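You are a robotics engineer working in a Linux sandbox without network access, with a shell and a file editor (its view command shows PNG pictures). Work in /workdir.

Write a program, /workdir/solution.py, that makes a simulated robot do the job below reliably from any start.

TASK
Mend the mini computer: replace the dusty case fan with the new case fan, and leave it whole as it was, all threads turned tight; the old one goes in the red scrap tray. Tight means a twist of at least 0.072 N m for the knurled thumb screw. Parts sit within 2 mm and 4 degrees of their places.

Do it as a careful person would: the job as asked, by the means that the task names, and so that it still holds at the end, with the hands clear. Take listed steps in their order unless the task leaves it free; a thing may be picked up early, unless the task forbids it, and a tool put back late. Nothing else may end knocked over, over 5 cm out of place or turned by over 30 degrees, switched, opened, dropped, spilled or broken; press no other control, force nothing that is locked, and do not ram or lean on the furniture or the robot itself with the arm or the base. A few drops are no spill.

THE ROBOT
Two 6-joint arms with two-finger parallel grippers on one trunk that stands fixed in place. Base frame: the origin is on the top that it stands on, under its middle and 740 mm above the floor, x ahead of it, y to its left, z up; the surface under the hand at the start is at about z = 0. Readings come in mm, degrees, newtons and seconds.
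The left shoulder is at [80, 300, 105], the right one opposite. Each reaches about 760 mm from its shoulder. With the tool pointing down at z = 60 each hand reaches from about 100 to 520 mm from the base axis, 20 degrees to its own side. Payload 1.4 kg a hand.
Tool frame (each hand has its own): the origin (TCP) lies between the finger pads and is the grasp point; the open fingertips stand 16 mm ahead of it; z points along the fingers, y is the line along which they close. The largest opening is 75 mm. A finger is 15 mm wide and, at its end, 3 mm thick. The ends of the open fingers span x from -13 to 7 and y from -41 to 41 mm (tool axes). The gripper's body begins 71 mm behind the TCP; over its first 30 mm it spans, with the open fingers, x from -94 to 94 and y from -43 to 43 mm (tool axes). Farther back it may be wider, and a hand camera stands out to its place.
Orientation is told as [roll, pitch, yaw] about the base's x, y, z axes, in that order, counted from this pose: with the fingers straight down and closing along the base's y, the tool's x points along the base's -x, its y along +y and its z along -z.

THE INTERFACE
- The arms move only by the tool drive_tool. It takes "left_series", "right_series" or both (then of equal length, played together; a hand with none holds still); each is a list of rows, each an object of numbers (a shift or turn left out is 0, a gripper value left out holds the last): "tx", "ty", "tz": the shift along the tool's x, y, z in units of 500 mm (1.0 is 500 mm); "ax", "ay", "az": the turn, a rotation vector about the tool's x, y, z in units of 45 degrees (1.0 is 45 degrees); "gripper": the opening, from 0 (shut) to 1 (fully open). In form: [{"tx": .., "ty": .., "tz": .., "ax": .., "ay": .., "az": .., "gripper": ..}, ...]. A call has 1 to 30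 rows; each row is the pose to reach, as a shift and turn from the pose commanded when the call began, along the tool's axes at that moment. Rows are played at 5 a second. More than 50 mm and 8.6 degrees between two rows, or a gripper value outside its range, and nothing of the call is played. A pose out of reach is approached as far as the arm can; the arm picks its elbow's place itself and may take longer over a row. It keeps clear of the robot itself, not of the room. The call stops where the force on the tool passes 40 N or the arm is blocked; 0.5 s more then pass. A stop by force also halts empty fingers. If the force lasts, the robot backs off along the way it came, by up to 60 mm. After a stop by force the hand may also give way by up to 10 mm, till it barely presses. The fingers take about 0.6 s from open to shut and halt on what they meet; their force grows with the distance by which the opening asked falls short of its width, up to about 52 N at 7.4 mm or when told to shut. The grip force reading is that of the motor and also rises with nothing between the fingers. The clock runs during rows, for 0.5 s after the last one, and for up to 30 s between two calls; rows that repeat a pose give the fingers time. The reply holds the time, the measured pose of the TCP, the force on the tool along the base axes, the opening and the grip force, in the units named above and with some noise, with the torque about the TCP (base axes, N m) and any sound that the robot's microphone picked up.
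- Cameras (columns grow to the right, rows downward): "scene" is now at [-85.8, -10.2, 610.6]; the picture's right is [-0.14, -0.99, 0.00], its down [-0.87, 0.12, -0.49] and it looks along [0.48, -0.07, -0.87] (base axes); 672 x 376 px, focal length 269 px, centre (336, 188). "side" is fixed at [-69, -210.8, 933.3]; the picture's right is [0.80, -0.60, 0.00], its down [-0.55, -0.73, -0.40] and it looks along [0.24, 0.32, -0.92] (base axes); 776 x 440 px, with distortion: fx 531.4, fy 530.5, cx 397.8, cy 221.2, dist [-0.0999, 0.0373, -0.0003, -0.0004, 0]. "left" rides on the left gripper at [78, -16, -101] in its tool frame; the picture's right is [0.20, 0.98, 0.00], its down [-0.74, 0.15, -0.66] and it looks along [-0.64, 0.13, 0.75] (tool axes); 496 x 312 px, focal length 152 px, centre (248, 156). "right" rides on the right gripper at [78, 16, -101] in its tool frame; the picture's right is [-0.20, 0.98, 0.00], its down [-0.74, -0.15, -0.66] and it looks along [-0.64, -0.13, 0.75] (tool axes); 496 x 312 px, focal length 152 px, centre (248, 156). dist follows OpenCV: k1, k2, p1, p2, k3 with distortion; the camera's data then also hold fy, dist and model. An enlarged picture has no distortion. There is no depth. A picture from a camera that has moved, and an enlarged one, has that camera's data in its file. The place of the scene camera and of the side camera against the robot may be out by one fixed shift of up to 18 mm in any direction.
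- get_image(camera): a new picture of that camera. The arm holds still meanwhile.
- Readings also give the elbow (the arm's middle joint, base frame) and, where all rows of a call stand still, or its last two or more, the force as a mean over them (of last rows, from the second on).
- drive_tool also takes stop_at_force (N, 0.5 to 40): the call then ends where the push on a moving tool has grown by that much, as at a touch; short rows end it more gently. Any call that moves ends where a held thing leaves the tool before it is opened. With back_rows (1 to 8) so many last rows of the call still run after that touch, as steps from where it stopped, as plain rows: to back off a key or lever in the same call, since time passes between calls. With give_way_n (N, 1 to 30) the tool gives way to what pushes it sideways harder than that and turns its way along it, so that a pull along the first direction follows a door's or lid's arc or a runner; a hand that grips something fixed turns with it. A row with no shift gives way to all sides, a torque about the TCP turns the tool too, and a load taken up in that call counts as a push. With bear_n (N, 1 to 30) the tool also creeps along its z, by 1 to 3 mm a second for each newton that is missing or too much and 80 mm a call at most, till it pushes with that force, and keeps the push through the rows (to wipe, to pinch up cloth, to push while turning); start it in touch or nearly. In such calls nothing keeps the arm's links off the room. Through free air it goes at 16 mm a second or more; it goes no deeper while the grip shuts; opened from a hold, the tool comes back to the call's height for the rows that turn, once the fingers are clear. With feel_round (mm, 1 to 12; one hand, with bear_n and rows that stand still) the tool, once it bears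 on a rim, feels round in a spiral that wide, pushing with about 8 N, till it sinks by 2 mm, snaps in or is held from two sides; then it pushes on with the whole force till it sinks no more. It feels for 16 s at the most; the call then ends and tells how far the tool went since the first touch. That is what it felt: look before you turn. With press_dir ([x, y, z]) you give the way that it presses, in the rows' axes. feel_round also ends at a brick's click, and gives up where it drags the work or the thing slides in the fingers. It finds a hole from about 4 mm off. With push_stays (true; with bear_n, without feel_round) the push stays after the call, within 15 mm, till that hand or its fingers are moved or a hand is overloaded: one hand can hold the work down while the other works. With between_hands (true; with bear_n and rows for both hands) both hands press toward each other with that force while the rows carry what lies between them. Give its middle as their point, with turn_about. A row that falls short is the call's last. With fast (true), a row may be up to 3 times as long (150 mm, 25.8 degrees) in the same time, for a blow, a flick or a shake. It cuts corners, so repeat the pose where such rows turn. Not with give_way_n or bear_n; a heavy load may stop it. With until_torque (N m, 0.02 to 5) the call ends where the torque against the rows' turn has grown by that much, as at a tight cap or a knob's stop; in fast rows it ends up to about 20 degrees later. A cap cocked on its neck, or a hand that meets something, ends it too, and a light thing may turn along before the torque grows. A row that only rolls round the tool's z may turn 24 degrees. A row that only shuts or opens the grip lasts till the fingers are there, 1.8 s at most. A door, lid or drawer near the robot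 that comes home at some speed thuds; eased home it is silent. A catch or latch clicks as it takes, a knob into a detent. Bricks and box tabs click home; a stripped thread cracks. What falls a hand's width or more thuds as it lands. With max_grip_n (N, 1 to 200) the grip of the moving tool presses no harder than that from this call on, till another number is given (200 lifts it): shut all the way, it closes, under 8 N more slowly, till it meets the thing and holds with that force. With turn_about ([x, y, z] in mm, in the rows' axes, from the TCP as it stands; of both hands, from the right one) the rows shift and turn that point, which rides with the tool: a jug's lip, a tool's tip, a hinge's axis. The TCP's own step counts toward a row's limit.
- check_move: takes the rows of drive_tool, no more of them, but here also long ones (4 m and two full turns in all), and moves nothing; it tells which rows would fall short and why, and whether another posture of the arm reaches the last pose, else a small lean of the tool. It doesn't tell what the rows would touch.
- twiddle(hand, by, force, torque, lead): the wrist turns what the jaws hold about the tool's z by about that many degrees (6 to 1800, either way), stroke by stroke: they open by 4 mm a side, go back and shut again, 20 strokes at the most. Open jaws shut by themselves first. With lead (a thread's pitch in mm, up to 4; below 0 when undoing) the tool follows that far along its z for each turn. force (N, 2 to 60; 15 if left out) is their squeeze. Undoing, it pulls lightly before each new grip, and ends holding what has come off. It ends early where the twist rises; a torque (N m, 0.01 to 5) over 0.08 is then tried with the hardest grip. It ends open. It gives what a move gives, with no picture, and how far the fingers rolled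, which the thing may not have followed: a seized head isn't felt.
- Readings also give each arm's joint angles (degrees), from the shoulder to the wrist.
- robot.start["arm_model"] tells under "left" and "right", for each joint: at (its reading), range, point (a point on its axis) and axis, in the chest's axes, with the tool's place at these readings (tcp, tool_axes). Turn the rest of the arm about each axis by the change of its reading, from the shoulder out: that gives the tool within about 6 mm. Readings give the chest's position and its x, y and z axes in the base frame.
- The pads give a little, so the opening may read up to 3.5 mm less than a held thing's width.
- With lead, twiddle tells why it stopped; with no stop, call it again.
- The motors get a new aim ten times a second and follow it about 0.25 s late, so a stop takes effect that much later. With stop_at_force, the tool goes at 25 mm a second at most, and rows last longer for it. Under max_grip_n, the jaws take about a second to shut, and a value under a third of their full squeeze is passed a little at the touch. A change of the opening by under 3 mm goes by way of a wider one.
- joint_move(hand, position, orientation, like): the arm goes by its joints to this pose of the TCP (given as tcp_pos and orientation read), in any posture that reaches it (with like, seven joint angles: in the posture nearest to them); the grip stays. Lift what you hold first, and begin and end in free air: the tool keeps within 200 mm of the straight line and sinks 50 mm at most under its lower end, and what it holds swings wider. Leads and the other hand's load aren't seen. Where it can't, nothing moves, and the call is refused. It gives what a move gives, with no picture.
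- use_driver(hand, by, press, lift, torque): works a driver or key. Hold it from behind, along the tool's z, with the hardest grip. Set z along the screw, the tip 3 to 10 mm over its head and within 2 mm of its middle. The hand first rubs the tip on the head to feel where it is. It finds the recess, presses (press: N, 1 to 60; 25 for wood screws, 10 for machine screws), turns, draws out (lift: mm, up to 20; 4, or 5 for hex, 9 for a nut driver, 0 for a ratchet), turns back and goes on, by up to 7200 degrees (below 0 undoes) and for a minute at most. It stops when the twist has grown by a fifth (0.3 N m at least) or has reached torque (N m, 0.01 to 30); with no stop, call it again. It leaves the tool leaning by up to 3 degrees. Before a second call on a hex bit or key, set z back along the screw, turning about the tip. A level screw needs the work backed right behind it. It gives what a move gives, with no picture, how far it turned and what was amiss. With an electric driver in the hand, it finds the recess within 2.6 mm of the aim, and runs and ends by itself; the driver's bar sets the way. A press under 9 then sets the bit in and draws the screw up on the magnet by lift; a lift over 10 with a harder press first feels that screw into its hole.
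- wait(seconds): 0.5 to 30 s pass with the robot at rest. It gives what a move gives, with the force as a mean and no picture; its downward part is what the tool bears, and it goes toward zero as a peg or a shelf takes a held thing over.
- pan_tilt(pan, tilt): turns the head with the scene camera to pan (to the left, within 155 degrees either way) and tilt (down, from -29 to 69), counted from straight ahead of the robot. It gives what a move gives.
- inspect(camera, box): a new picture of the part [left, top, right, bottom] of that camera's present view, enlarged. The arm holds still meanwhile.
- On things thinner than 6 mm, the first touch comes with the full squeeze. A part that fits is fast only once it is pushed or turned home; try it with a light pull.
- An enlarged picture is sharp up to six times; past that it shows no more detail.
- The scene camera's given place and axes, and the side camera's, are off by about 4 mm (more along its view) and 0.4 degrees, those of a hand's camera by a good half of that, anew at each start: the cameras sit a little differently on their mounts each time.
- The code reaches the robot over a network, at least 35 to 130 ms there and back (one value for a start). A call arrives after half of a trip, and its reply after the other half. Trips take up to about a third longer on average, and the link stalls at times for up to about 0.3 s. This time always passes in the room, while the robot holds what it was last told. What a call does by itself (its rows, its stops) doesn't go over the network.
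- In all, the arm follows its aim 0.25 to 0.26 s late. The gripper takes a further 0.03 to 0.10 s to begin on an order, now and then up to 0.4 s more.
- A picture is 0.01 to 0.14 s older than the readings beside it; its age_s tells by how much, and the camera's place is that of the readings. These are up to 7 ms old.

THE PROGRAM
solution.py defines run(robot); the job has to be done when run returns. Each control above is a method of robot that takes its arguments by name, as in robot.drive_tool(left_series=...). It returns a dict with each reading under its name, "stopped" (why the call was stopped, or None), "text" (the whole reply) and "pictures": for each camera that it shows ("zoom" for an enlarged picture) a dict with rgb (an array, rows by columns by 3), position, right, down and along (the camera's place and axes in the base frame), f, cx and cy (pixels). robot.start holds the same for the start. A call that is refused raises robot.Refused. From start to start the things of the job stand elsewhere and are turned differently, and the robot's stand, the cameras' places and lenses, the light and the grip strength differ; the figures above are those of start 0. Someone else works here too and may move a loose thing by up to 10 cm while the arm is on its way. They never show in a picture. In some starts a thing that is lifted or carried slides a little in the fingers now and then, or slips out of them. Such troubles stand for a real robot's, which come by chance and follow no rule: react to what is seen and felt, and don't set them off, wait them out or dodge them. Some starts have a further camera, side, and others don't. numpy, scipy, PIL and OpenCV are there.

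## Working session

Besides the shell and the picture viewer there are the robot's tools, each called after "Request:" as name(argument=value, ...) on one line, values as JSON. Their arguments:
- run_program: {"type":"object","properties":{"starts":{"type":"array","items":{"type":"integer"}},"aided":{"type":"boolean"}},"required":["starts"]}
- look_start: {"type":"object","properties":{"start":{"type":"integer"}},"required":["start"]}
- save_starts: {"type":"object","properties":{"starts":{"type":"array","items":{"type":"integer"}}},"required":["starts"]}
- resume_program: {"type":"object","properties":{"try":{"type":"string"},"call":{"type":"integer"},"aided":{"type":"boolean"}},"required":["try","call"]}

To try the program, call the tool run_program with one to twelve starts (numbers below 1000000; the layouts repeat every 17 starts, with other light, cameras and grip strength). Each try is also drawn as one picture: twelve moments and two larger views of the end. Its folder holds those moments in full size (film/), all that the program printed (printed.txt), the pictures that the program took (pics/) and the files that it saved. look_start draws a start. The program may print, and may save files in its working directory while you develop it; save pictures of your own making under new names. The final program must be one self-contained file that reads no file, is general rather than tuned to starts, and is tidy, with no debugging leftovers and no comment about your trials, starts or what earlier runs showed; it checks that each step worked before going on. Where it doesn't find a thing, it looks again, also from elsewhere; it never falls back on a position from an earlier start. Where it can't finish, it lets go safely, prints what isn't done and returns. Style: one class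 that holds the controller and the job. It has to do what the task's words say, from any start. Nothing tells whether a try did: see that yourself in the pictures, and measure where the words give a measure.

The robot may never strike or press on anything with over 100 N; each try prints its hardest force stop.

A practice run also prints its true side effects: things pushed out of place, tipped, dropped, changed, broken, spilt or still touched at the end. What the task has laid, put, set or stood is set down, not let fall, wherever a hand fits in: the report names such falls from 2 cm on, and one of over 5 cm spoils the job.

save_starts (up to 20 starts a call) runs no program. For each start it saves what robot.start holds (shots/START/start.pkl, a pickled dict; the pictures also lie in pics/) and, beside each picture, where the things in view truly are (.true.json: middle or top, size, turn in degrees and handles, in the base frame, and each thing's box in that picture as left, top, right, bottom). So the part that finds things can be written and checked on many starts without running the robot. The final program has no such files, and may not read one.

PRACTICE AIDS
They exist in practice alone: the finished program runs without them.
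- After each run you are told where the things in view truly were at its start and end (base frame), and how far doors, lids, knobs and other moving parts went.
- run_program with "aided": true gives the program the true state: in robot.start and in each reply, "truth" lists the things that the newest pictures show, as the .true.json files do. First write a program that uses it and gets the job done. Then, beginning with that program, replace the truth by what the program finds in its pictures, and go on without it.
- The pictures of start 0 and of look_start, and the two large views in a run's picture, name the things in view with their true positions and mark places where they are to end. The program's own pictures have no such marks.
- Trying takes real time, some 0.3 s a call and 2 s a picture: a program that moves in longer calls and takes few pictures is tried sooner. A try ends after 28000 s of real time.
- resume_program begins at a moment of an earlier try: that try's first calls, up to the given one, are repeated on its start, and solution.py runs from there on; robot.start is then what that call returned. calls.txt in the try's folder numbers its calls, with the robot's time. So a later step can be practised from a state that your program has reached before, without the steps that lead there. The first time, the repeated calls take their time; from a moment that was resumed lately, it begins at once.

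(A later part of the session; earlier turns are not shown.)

View /workdir/pics/m.png

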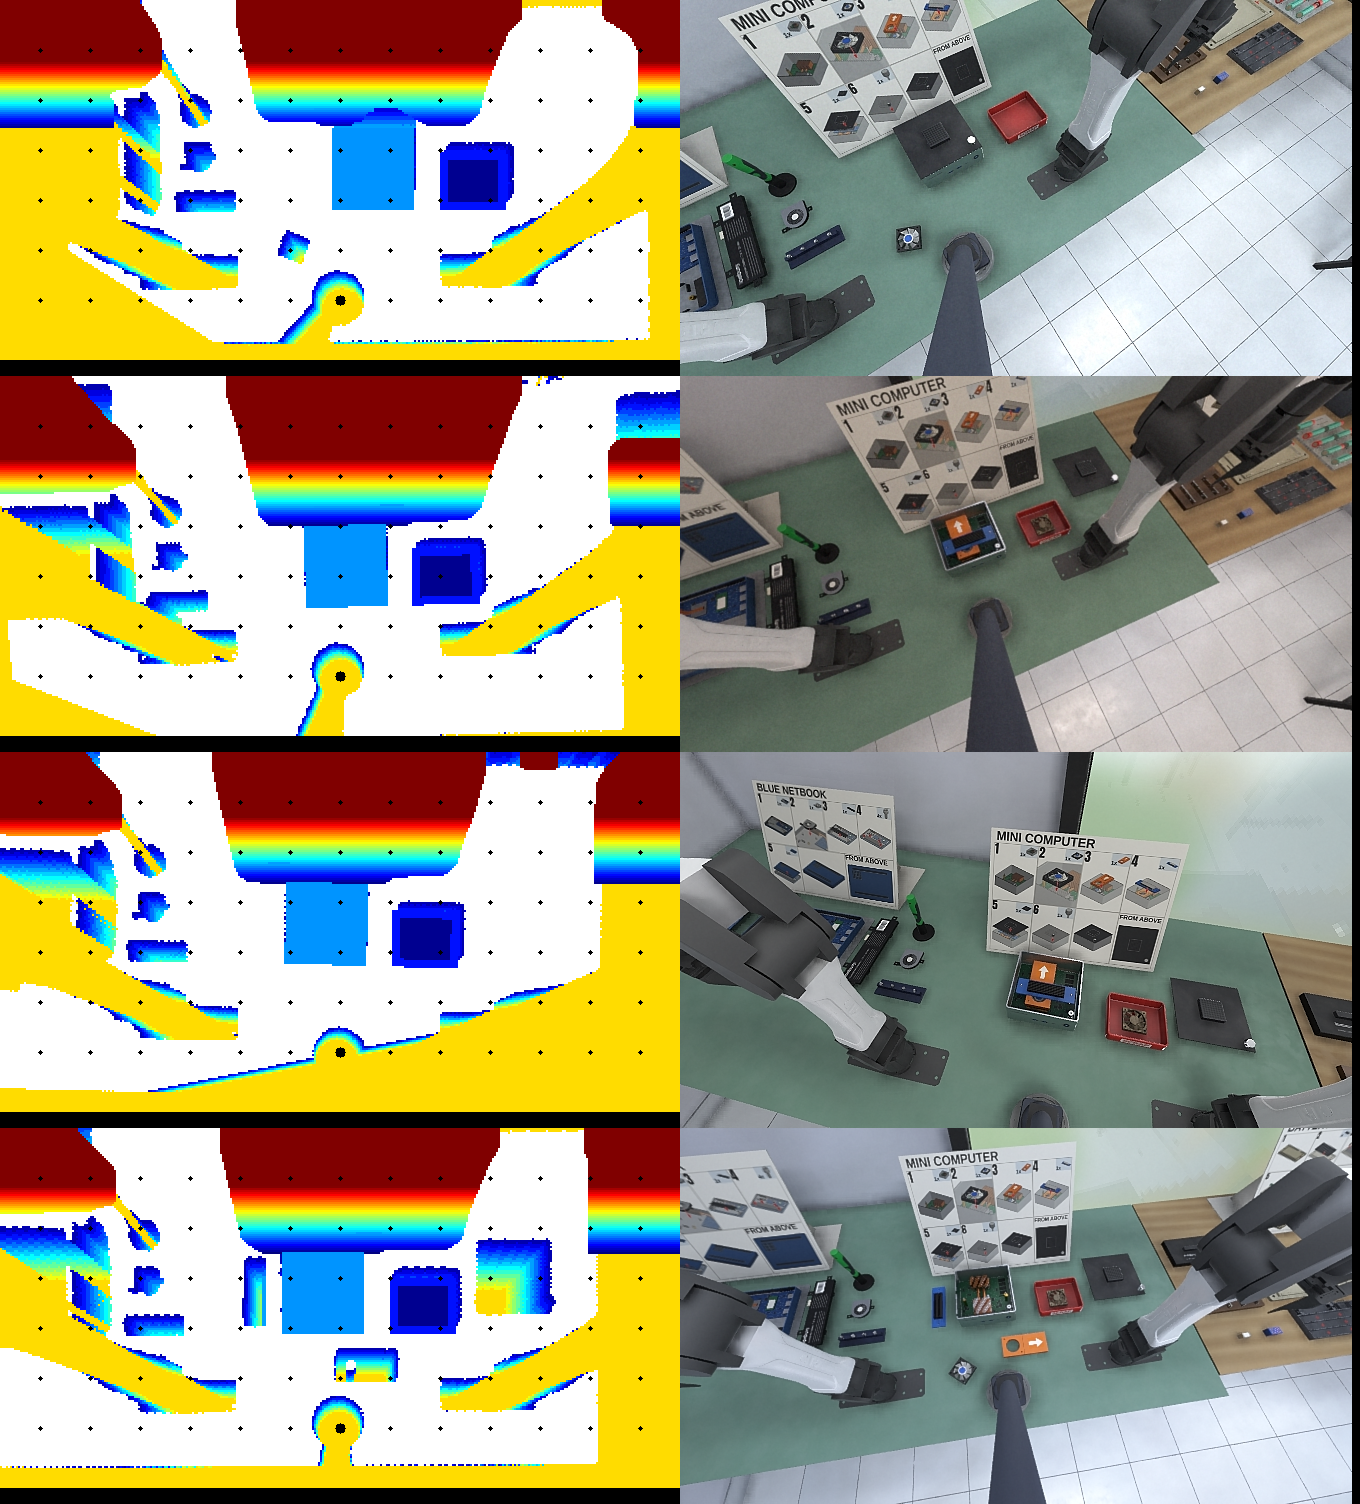

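View /workdir/pics/a.png

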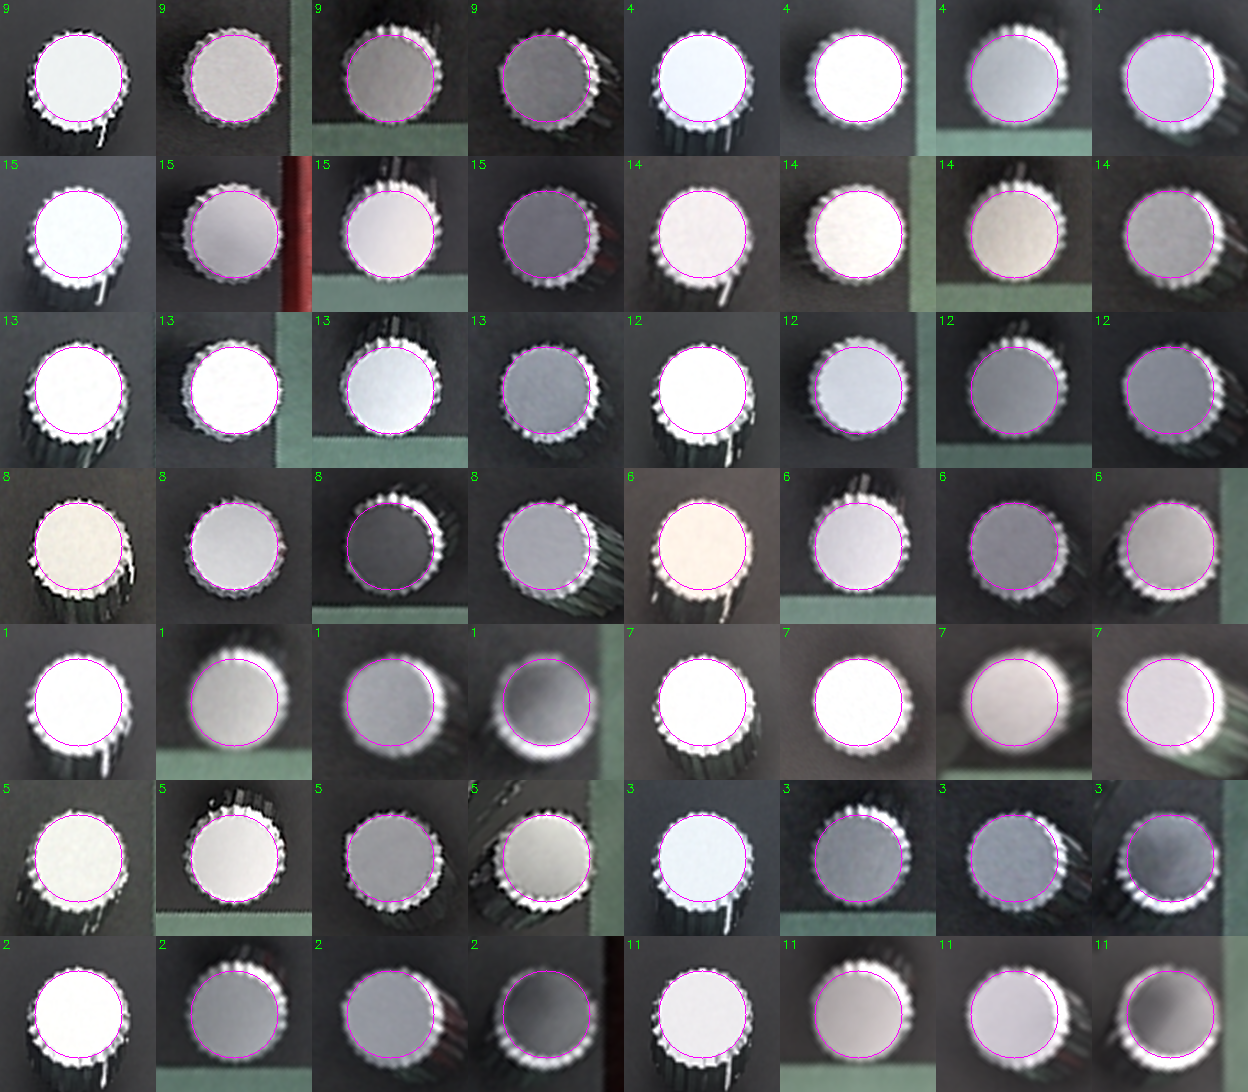

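```bash
cd /workdir && wc -l src/*.py && cat src/a_geom.py src/b_models.py src/c_vis.py
```

```text
  123 src/a_geom.py
  127 src/b_models.py
  143 src/c_vis.py
  113 src/d_arm.py
  719 src/e_job.py
 1225 total
"""Replace the case fan of the mini computer.

The thumb screw is undone and rides in its hole while the lid is set aside. The drive bridge and the
air duct follow, the dusty fan goes to the scrap tray, and everything is built up again over the new fan.
The arm's readings are only a first guess: every grasp and every fit is steered by matching edge models
of the things to the hand camera's pictures. Lengths are in mm, angles in degrees, poses are 4 x 4 matrices.
"""
from types import SimpleNamespace

import cv2
import numpy as np
from numpy.linalg import inv, norm


# ---------------------------------------------------------------- poses

def rotation(vector):
    return cv2.Rodrigues(np.radians(np.asarray(vector, float)))[0]


def frame(position=(0, 0, 0), yaw=0.0, axes=None):
    pose = np.eye(4)
    pose[:3, :3] = rotation((0, 0, yaw)) if axes is None else axes
    pose[:3, 3] = position
    return pose


def squared(axes):
    """The rotation matrix nearest to rounded axes."""
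    u, _, vt = np.linalg.svd(np.asarray(axes, float))
    return u @ vt


def apply(pose, points):
    return np.asarray(points, float) @ pose[:3, :3].T + pose[:3, 3]


def moved(pose, step, pivot=None):
    """The pose shifted by step[:3] and turned by the rotation vector step[3:] about the pivot (base axes)."""
    pivot = pose[:3, 3] if pivot is None else pivot
    turn = rotation(step[3:])
    return frame(pivot + step[:3] - turn @ pivot, axes=turn) @ pose


def gap(pose, goal):
    """The step that moved() needs to bring the pose to the goal."""
    turn = cv2.Rodrigues(goal[:3, :3] @ pose[:3, :3].T)[0].ravel()
    return np.r_[goal[:3, 3] - pose[:3, 3], np.degrees(turn)]


def raised(pose, height):
    return frame((0, 0, height)) @ pose


def at_height(pose, z):
    return raised(pose, z - pose[2, 3])


def yaw_of(pose):
    """Heading of a thing, or of a hand, from its y axis."""
    return np.degrees(np.arctan2(-pose[0, 1], pose[1, 1]))


def tilt_of(pose):
    return np.degrees(np.arccos(min(1.0, abs(pose[2, 2]))))


def levelled(pose, z):
    return frame((pose[0, 3], pose[1, 3], z), yaw_of(pose))


def wrapped(angle, period=360.0):
    return (angle + period / 2) % period - period / 2


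DOWN = frame(axes=np.diag([-1.0, 1.0, -1.0]))


def hand_pose(position, yaw):
    return frame(position, yaw) @ DOWN


# ---------------------------------------------------------------- edge models
# An edge point is a row of 12 numbers: its place, the direction along the edge (seen from above, the
# face lies to the left), the colour weights that are higher on the face than beside it, and a direction
# from which the camera has to look for the edge to show (zeros: from anywhere).

def edge(start, end, tint, facing=(0, 0, 0), step=2.0):
    start, end = np.array(start, float), np.array(end, float)
    length = norm(end - start)
    count = max(2, int(length / step))
    places = start + np.outer((np.arange(count) + 0.5) / count, end - start)
    return np.c_[places, np.tile(np.r_[(end - start) / length, np.divide(tint, norm(tint)), facing], (count, 1))]


def outline(x0, x1, y0, y1, z, tint, side=0, trim=1.5, step=2.0):
    """A level rectangle; side 1 keeps the edges on the camera's side only, side -1 the others."""
    corners = np.array([(x0, y0, z), (x1, y0, z), (x1, y1, z), (x0, y1, z)], float)
    edges = []
    for start, end in zip(corners, np.roll(corners, -1, axis=0)):
        along = (end - start) / norm(end - start)
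        outward = np.array([along[1], -along[0], 0])
        edges.append(edge(start + trim * along, end - trim * along, tint, side * outward, step))
    return np.vstack(edges)


def slab(x0, x1, y0, y1, z0, z1, tint, step=2.0):
    """The silhouette of a flat box."""
    return np.vstack([outline(x0, x1, y0, y1, z1, tint, -1, step=step),
                      outline(x0, x1, y0, y1, z0, tint, 1, step=step)])


def circle(x, y, z, radius, tint, count):
    angles = (np.arange(count) + 0.5) * 2 * np.pi / count
    cos, sin = np.cos(angles), np.sin(angles)
    return np.c_[x + radius * cos, y + radius * sin, np.full(count, z), -sin, cos,
                 np.tile(np.r_[0, np.divide(tint, norm(tint)), 0, 0, 0], (count, 1))]


def corners_of(x0, x1, y0, y1, z0, z1):
    return np.array([(x, y, z) for x in (x0, x1) for y in (y0, y1) for z in (z0, z1)], float)


# ---------------------------------------------------------------- the things
# Each thing has its origin in the middle of its underside. The case's x points away from its ports.

BRIGHT, DARK = (1, 1, 1), (-1, -1, -1)
SCREW_AT = (-59.0, -59.0)      # the thumb screw's axis in the case and in the lid
THREAD, PITCH = 4.1, 0.7       # how far it rises till it is free, and how far in one turn
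LOOSE = 0.9                    # how much higher it sits in the lid when it only hangs there
TIGHT = 0.1                    # N m: the 0.072 that is asked, and a margin for the reading's noise


def thing(name, size, symmetry, looks, details=(), seat=None, entry=0, width=0, grip_z=0, grip_yaws=()):
    """`looks` are its edges against different grounds, `details` sharpen a fit that is nearly right.

    `seat` is its place in the case, and pins or a lip guide it over the last `entry` mm down to there.
    """
    leans = [moved(np.eye(4), np.array([0, 0, 0, 0, lean, 0]), np.array([0, 0, 13])) for lean in (0, -20, 20)]
    grips = [hand_pose((0, 0, grip_z), yaw) @ lean for lean in leans for yaw in grip_yaws]
    return SimpleNamespace(name=name, size=np.array(size, float), symmetry=symmetry, details=list(details),
                           looks=[np.vstack(look) for look in looks], seat=seat and frame(seat), entry=entry,
                           width=width, grips=grips, pose=None)


def make_case():
    edges = [circle(*SCREW_AT, 58, 5.1, BRIGHT, 24)]
    for radius, tint in ((6.2, (1, 0, 1)), (3.85, (-1, 0, -1))):
        corners = circle(0, 0, 58, radius, tint, 12)
        corners[:, :2] += 68.8 * np.sign(corners[:, :2])
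        edges += [corners, outline(*(68.8 + radius) * np.array([-1, 1, -1, 1]), 58, tint, trim=radius, step=3)]
    return thing("computer", (150, 150, 58), 360, [edges], [circle(*SCREW_AT, 58, 1.66, DARK, 12)], seat=(0, 0, 0))


def make_lid():
    far = outline(-75, 75, -75, 75, 8, (-0.3, -1, -0.3), -1, step=3)
    looks = [[far, outline(-75, 75, -75, 75, z, tint, 1, step=3)] for z, tint in ((6, (-0.3, -1, -0.3)), (8, (1, -1, 1)))]
    vents = [circle(5.27 * (i - 3.5), 5.27 * (j - 3.5), 20.4, 1.6, DARK, 4) for i in range(8) for j in range(8)]
    return thing("lid", (150, 150, 8), 360, looks, vents,
                 seat=(0, 0, 52), entry=8, width=48, grip_z=28, grip_yaws=(0, 90))


def make_screw():
    return thing("thumb screw", (16.5, 16.5, 25), 0, [[circle(0, 0, 23.8, 8.2, BRIGHT, 48)]], seat=(*SCREW_AT, 50),
                 entry=8, width=16, grip_z=32, grip_yaws=range(0, 360, 30))


def make_bridge():
    edges = [outline(-11.5, 11.5, -40.7, 40.7, 3.6, (1, 1, -2), 1, step=3),
             outline(-11.7, 11.7, -40, 40, 13, (1, 1, -2), -1, step=3),
             slab(-19.1, 19.1, -64.1, 64.1, 0.4, 3.4, (-1, -1, 2), step=3)]
    holes = [circle(0, y, 3.4, 2.3, (0.3, 0, -1), 10) for y in (-56, 56)]
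    return thing("drive bridge", (38, 128, 13.5), 180, [edges], holes,
                 seat=(-12, 0, 42.5), entry=8, width=24, grip_z=22.5, grip_yaws=(90, 270))


def make_duct():
    arrow = [(11.6, -4.8), (31.5, -4.8), (31.5, -12.6), (48.1, 0), (31.5, 12.6), (31.5, 4.8), (11.6, 4.8)]
    edges = [outline(-57.2, 57.2, -27, 27, 10, (1, 0, 0), step=3), circle(-30.2, 0, 10, 17.7, (-1, 0, 0), 40)]
    edges += [edge((*a, 10), (*b, 10), (0, 0.5, 1), step=3) for a, b in zip(arrow, arrow[1:] + arrow[:1])]
    holes = [circle(-30.2 + d, -d, 10, 2.0, (-1, 0, 0), 10) for d in (-20, 20)]
    return thing("air duct", (115, 54, 10), 360, [edges], holes,
                 seat=(8.2, 12, 30), entry=8, width=54, grip_z=19.5, grip_yaws=(0, 180))


def make_fan(name, looks):
    holes = [circle(x, y, 10, 1.8, DARK, 8) for x in (-20, 20) for y in (-20, 20)]
    return thing(name, (50, 50, 10), 90, looks, holes,
                 seat=(-22, 12, 20), entry=18, width=50, grip_z=19.5, grip_yaws=(0, 90, 180, 270))


def make_old_fan():
    wheel = [circle(0, 0, 10, 23, DARK, 40), circle(0, 0, 9.2, 10.45, BRIGHT, 24)]
    return make_fan("dusty fan", [wheel + [outline(-25, 25, -25, 25, 10, (0, 1, 0.3))],
                                  wheel + [slab(-25, 25, -25, 25, 0, 10, (-1, -0.3, -0.7))]])


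def make_new_fan():
    hub = [circle(0, 0, 9.9, 8, (-1, -0.3, 0.3), 32), circle(0, 0, 9.2, 10.45, BRIGHT, 24)]
    return make_fan("new fan", [hub + [slab(-25, 25, -25, 25, 0, 10, DARK)],
                                hub + [outline(-25, 25, -25, 25, 10, (1, -0.5, 1))]])


def make_tray():
    edges = [outline(-49, 49, -59, 59, z, (1, -0.6, 0), side, trim=9, step=3) for z, side in ((29.4, -1), (1, 1))]
    return thing("scrap tray", (100, 120, 30), 180, [edges])


def finger_edges(opening):
    """The outline of the open fingers as the hand's camera sees it, in the tool frame."""
    inner = [(-29.3, 0, -15.8), (-17.9, 0, 0.64), (-5.46, 0, 14.2), (5.5, 0, 14.2)]
    tip = [(5.56, 1.2, 14.2), (5.56, 2.2, 14.2)]
    outer = [(5.23, 3.3, 11.7), (5.16, 7.71, -12.32), (5.34, 16.43, -33.8)]
    edges = []
    for side in (1, -1):
        for line, step in ((inner, 1.5), (tip, 0.25), (outer, 1.5)):
            line = ((np.array(line) + (0, opening / 2, 0)) * (1, side, 1))[::-side]
            edges += [edge(a, b, DARK, step=step) for a, b in zip(line, line[1:])]
    return np.vstack(edges)


def finger_hulls(opening):
    """Convex bodies that cover the fingers and the gripper, in the tool frame."""
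    sections = [(15, -6, 3.5), (-12, -27, 8), (-70, -67, 33)]
    hulls = [corners_of(-94, 30, -70, 70, -100, -71)]
    for side in (1, -1):
        rings = [[(x, side * (opening / 2 + y), z) for x in (back, 6) for y in (0, thick)] for z, back, thick in sections]
        hulls += [np.array(a + b) for a, b in zip(rings, rings[1:])]
    return hulls


def hull_of(item, pose, margin=0.0):
    x, y = item.size[:2] / 2 + margin
    return apply(pose, corners_of(-x, x, -y, y, 0, item.size[2]))


def footprint(item, margin=6):
    x, y = item.size[:2] / 2 + margin
    return np.array([(a, b, 0) for a in np.linspace(-x, x, 13) for b in np.linspace(-y, y, 13)])


def alike(item, pose):
    """The poses that cannot be told from this one."""
    return [pose @ frame(yaw=yaw) for yaw in range(0, 360, item.symmetry or 30)]


def nearest(poses, other):
    return min(poses, key=lambda pose: norm(gap(pose, other)))


# ---------------------------------------------------------------- pictures

def make_view(picture, pose=None):
    """A picture with its camera; `hidden` marks the pixels where something stands in the way."""
    if pose is None:
        pose = frame(picture["position"], axes=squared(np.c_[picture["right"], picture["down"], picture["along"]]))
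    rgb = np.asarray(picture["rgb"])
    smooth = cv2.GaussianBlur(16 * np.sqrt(rgb.astype(np.float32) + 8), (0, 0), 0.9)
    return SimpleNamespace(rgb=rgb, smooth=smooth, pose=pose, f=picture["f"],
                           centre=np.array([picture["cx"], picture["cy"]]) - 0.5,
                           hidden=np.zeros(rgb.shape[:2], np.uint8))


def project(view, points):
    local = (np.asarray(points, float) - view.pose[:3, 3]) @ view.pose[:3, :3]
    return view.centre + view.f * local[..., :2] / np.maximum(local[..., 2:], 1.0)


def behind(view, hulls, margin=2):
    """The same view with these convex bodies (lists of corners) marked as standing in the way."""
    hidden = view.hidden.copy()
    for hull in hulls:
        polygon = cv2.convexHull(np.clip(project(view, hull), -9000, 9000).round().astype(np.int32))
        cv2.fillConvexPoly(hidden, polygon, 1)
        cv2.polylines(hidden, [polygon], True, 1, 2 * margin)
    return SimpleNamespace(**{**vars(view), "hidden": hidden})


def in_sight(view, pixels):
    rows, columns = view.hidden.shape
    u, v = np.rint(pixels[..., 0]).astype(int), np.rint(pixels[..., 1]).astype(int)
    inside = (u > 2) & (u < columns - 3) & (v > 2) & (v < rows - 3)
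    return inside & (view.hidden[np.clip(v, 0, rows - 1), np.clip(u, 0, columns - 1)] == 0)


def facing(view, pose, edges):
    eye = apply(inv(pose), view.pose[:3, 3])
    return edges[((eye - edges[:, :3]) * edges[:, 9:]).sum(axis=1) >= 0]


def in_picture(view, pose, edges):
    """Pixels of the edge points, and the unit steps across the edges toward their faces."""
    pixels = project(view, apply(pose, edges[:, :3]))
    along = project(view, apply(pose, edges[:, :3] + 0.1 * edges[:, 3:6])) - pixels
    along /= norm(along, axis=1, keepdims=True) + 1e-9
    return pixels, np.c_[along[:, 1], -along[:, 0]]


def match_edges(view, pose, edges, reach):
    """For each edge point in sight, the best step of the right colour within `reach` pixels across it."""
    edges = facing(view, pose, edges)
    pixels, across = in_picture(view, pose, edges)
    seen = in_sight(view, pixels)
    edges, pixels, across = edges[seen], pixels[seen], across[seen]
    if not len(edges):
        return edges[:, :3], pixels, across, np.zeros(0)
    offsets = np.arange(-reach - 4, reach + 5.0)
    profile = 0
    for aside in (-1.5, 0, 1.5):
        at = (pixels + aside * across[:, ::-1] * (1, -1))[:, None] + across[:, None] * offsets[:, None]
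        colours = cv2.remap(view.smooth, at.astype(np.float32), None, cv2.INTER_LINEAR,
                            borderMode=cv2.BORDER_REPLICATE)
        profile = profile + np.einsum("ijk,ik->ij", colours, edges[:, 6:9]) / 3
    slope = (profile[:, 2:] - profile[:, :-2]) / 2
    before, here, after = slope[:, 2:-4], slope[:, 3:-3], slope[:, 4:-2]
    sharp = here - np.maximum(np.maximum(slope[:, :-6], slope[:, 6:]), 0)    # the slope of a shadow does not count
    offsets = offsets[4:-4]
    merit = np.sqrt(np.clip(sharp, 0, 20)) * (here > before) * (here >= after) * np.exp(-0.7 * (offsets / reach) ** 2)
    best = np.arange(len(edges)), merit.argmax(axis=1)
    bend = np.minimum(before[best] - 2 * here[best] + after[best], -1e-6)
    found = offsets[best[1]] + np.clip(0.5 * (before[best] - after[best]) / bend, -0.5, 0.5)
    strength = np.clip((sharp[best] - 0.5) / 2, 0, 1) * (merit[best] > 0)
    return edges[:, :3], pixels + across * found[:, None], across, strength


def refine(view, guess, edges, spread, reaches, pose):
    """Fit a model's pose to the picture. `spread` tells how far the guess may be off, per axis."""
    stiffness = 1 / np.square(np.asarray(spread, float))
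    for reach in reaches:
        places, pixels, across, strength = match_edges(view, pose, edges, reach)
        for _ in range(3):
            points = apply(pose, places)
            local = (points - view.pose[:3, 3]) @ view.pose[:3, :3]
            depth = np.maximum(local[:, 2:], 1.0)
            pull = view.f / depth * np.c_[across, -(across * local[:, :2] / depth).sum(axis=1)] @ view.pose[:3, :3].T
            slopes = np.c_[pull, np.radians(np.cross(points - pose[:3, 3], pull))]
            misses = ((project(view, points) - pixels) * across).sum(axis=1)
            weights = strength / (1 + (misses / (0.45 * reach)) ** 2) ** 2
            normal = slopes.T @ (slopes * weights[:, None]) + np.diag(stiffness)
            pose = moved(pose, -np.linalg.solve(normal, slopes.T @ (weights * misses) + stiffness * gap(guess, pose)))
    hits = float((strength * np.exp(-0.5 * misses ** 2)).sum())
    least = (0.25 if spread[0] < 20 else 0.6) * len(facing(view, pose, edges))    # a wide search has to see more
    return SimpleNamespace(pose=pose, edges=edges, hits=hits, doubt=inv(normal), share=hits / max(len(misses), least))


def sweep(view, guess, edges, radius, turns, cell, count):
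    """The most promising poses among shifts and turns of the guess within its own plane."""
    edges = edges[::max(1, len(edges) // 110)]
    shifts = int(radius / cell) + 1
    margin = int(norm(edges[:, :2], axis=1).max() / cell) + 3
    x, y = cell * (np.indices((2 * (shifts + margin) + 1,) * 2) - shifts - margin)
    scale = view.f / norm(guess[:3, 3] - view.pose[:3, 3])
    blurred = cv2.GaussianBlur(view.smooth, (0, 0), max(0.3, 0.35 * cell * scale))
    blurred -= cv2.GaussianBlur(view.smooth, (0, 0), max(2.5, 2 * cell * scale))
    plans = {}
    for z, *tint in np.unique(edges[:, [2, 6, 7, 8]], axis=0):
        pixels = project(view, apply(guess, np.dstack([x, y, np.full(x.shape, z)])))
        plan = cv2.remap(blurred, pixels.astype(np.float32), None, cv2.INTER_LINEAR) @ np.float32(tint)
        plans[(z, *tint)] = np.where(in_sight(view, pixels), plan, np.float32("nan"))
    size = 2 * shifts + 1
    scores = np.zeros((len(turns), size, size), np.float32)
    for score, turn in zip(scores, turns):
        for row in facing(view, guess @ frame(yaw=turn), edges):
            inward = np.array([-row[4], row[3], 0]) * cell
            (a, b, _), (c, d, _) = np.rint(apply(frame(yaw=turn), row[:3] + [inward, -inward]) / cell).astype(int) + margin
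            plan = plans[tuple(row[[2, 6, 7, 8]])]
            score += np.nan_to_num(np.clip(plan[a:a + size, b:b + size] - plan[c:c + size, d:d + size], -4, 12))
    poses = []
    for _ in range(count):
        k, i, j = np.unravel_index(scores.argmax(), scores.shape)
        poses.append(guess @ frame((cell * (i - shifts), cell * (j - shifts), 0), turns[k]))
        scores[max(0, k - 2):k + 3, max(0, i - 2):i + 3, max(0, j - 2):j + 3] = -np.inf
    return poses


def find(view, item, guess, radius, turn, height, tilt):
    """The best fit of a thing about a guess that may be off by this much sideways, in yaw, in height and in tilt."""
    cell = float(np.clip(radius / 8, 1.5, 3.0))
    turn = min(turn, item.symmetry / 2)
    turns = np.linspace(-turn, turn, 2 * int(np.radians(turn) * item.size.max() / (4 * cell)) + 3)
    spread = (radius, radius, height, tilt, tilt, turn + 0.1)
    wide = int(np.clip((cell + height / 2) * view.f / norm(guess[:3, 3] - view.pose[:3, 3]) + 2, 4, 16))
    fits = []
    for edges in item.looks:
        starts = [guess] + [pose for z in (0, -1.5 * height, 1.5 * height)
                            for pose in sweep(view, raised(guess, z), edges, radius, turns, cell, 1 if radius < 10 else 4)]
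        roughs = sorted((refine(view, guess, edges, spread, (wide, (wide + 3) // 2, 3, 2), start) for start in starts),
                        key=lambda fit: -fit.hits)
        for rough in roughs[:3] + [refine(view, guess, edges, spread, (2,), guess)]:
            fits.append(refine(view, guess, np.vstack([edges] + item.details), spread, (3, 2, 2), rough.pose))
    return max(fits, key=lambda fit: fit.hits)
```

```bash
cd /workdir && cat src/d_arm.py
```

```text
# ---------------------------------------------------------------- the arms

JOINTS = [0, 1, 3, 4, 5, 6]    # the readings list one joint that these arms lack
FRICTION = np.array([0.06, 0.2, 0.11, 0.3, 0.44, 0.47])    # how far each motor stays behind its aim
PLAY = np.array([0.14, 0.06, 0.02, 0.06, 0.08, 0.05])      # how far each link stays behind its motor
BEND = 3                       # the joint that bends the wrist down
WRIST = (-44, 0, -131)         # the last joint in the tool frame
HOVER, ALOFT = 106.0, 185.0    # heights of the TCP: just over the computer, and over all that stands about


def read_pose(readings, side):
    roll, pitch, yaw = readings[side + "_orientation"]
    axes = rotation((0, 0, yaw)) @ rotation((0, pitch, 0)) @ rotation((roll, 0, 0))
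    return frame(readings[side + "_tcp_pos"], axes=axes) @ DOWN


def read_joints(readings, side):
    return np.array(readings[side + "_joint angles"], float)[JOINTS]


def make_arm(start, side):
    model = start["arm_model"][side]
    zero, limits, points, axes = (np.array(model[key], float)[JOINTS] for key in ("at", "range", "point", "axis"))
    chest = frame(start["chest position"], axes=squared(np.transpose(start["chest axes"])))
    return SimpleNamespace(side=side, outward=1 if side == "left" else -1, zero=zero, limits=limits, points=points,
                           axes=axes / norm(axes, axis=1, keepdims=True), chest=chest, base=apply(chest, points[0]),
                           tool=frame(model["tcp"], axes=squared(np.transpose(model["tool_axes"]))),
                           aim=read_pose(start, side), links=read_joints(start, side), lead=np.zeros(6),
                           mount=inv(read_pose(start, side)) @ make_view(start["pictures"][side]).pose,
                           due=None, held=None, in_hand=None)


def chain(arm, joints):
    """The tool's pose at these joint angles, and how one degree of each joint shifts and turns it."""
    pose, points, axes = arm.chest, [], []
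    for point, axis, angle in zip(arm.points, arm.axes, joints - arm.zero):
        points.append(apply(pose, point))
        axes.append(pose[:3, :3] @ axis)
        turn = rotation(axis * angle)
        pose = pose @ frame(point - turn @ point, axes=turn)
    pose = pose @ arm.tool
    return pose, np.c_[np.radians(np.cross(axes, pose[:3, 3] - points)), axes].T


def solve(arm, goal, joints, most=np.inf):
    """The joint angles, near the given ones, for the goal. Past the `most` that the wrist bends, the hand leans."""
    weights = np.diag([1, 1, 1, 0.01, 0.01, 0.01])
    for _ in range(25):
        pose, slopes = chain(arm, joints)
        give = inv(slopes.T @ weights @ slopes + 1e-5 * np.eye(6))
        change = give @ slopes.T @ weights @ gap(pose, goal)
        change -= give[BEND] / give[BEND, BEND] * max(joints[BEND] + change[BEND] - most, 0)
        joints = joints + change / max(1.0, abs(change).max() / 25)
        if abs(change).max() < 0.05:
            break
    return joints


def bearing(arm, point):
    """Distance and direction of a point from the arm's base."""
    x, y = point[:2] - arm.base[:2]
    return np.hypot(x, y), np.degrees(np.arctan2(y, x))


def around(arm, reach, direction, z, roll=0.0):
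    """A hand pose told from the arm's base."""
    return hand_pose(apply(frame((*arm.base[:2], z), direction), (reach, 0, 0)), direction + roll)


def aloft(arm, direction, roll=0.0):
    """A hand pose above all that stands on the table; the angles count toward the arm's own side."""
    return around(arm, 235, direction * arm.outward, ALOFT, roll * arm.outward)


def strain(arm, pose):
    """Near 0 where the arm works at ease, past 1 toward the ends of its range and close to the trunk."""
    reach, direction = bearing(arm, apply(pose, WRIST))
    roll = wrapped(yaw_of(pose) - direction)
    return sum(part ** 6 for part in ((reach - 320) / 120, roll / 100, direction / 115, 125 / norm(pose[:2, 3])))


def straight(start, goal, step, turn=6.0):
    way = gap(start, goal)
    count = int(max(norm(way[:3]) / step, norm(way[3:]) / turn)) + 1
    return [moved(start, way * (k + 1) / count) for k in range(count)]


def filled(poses, step, turn):
    """The way through these poses, from the first on, in steps no longer than these."""
    return [pose for start, goal in zip(poses, poses[1:]) for pose in straight(start, goal, step, turn)]


def across_table(arm, start, goal):
    """The track of the upright hand on the table: straight, but it keeps off the arm's own base and turns as the wrist can."""
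    (near, first), (far, last) = bearing(arm, start[:3, 3]), bearing(arm, goal[:3, 3])
    rolls = wrapped(yaw_of(start) - first), wrapped(yaw_of(goal) - last)
    count = int(max(norm(gap(start, goal)[:3]) / 18, abs(last - first) / 5, abs(rolls[1] - rolls[0]) / 6)) + 2
    directions = np.linspace(first, last, count)
    line = np.array([bearing(arm, point) for point in np.linspace(start[:3, 3], goal[:3, 3], count)])
    reaches = np.maximum(line[:, 0], np.minimum(np.linspace(near, far, count), 230))
    return [around(arm, reach, direction, 0, roll)
            for reach, direction, roll in zip(reaches, directions, np.linspace(*rolls, count))]


def rows_for(start, aims):
    rows, turn = [], np.zeros(3)
    for aim in aims:
        step = gap(np.eye(4), inv(start) @ aim)
        turn = step[3:] * (1 - 360 / norm(step[3:]) if norm(step[3:] - turn) > 180 else 1)
        rows.append(dict(zip(("tx", "ty", "tz", "ax", "ay", "az"), np.r_[step[:3] / 500, turn / 45].tolist())))
    return rows
```

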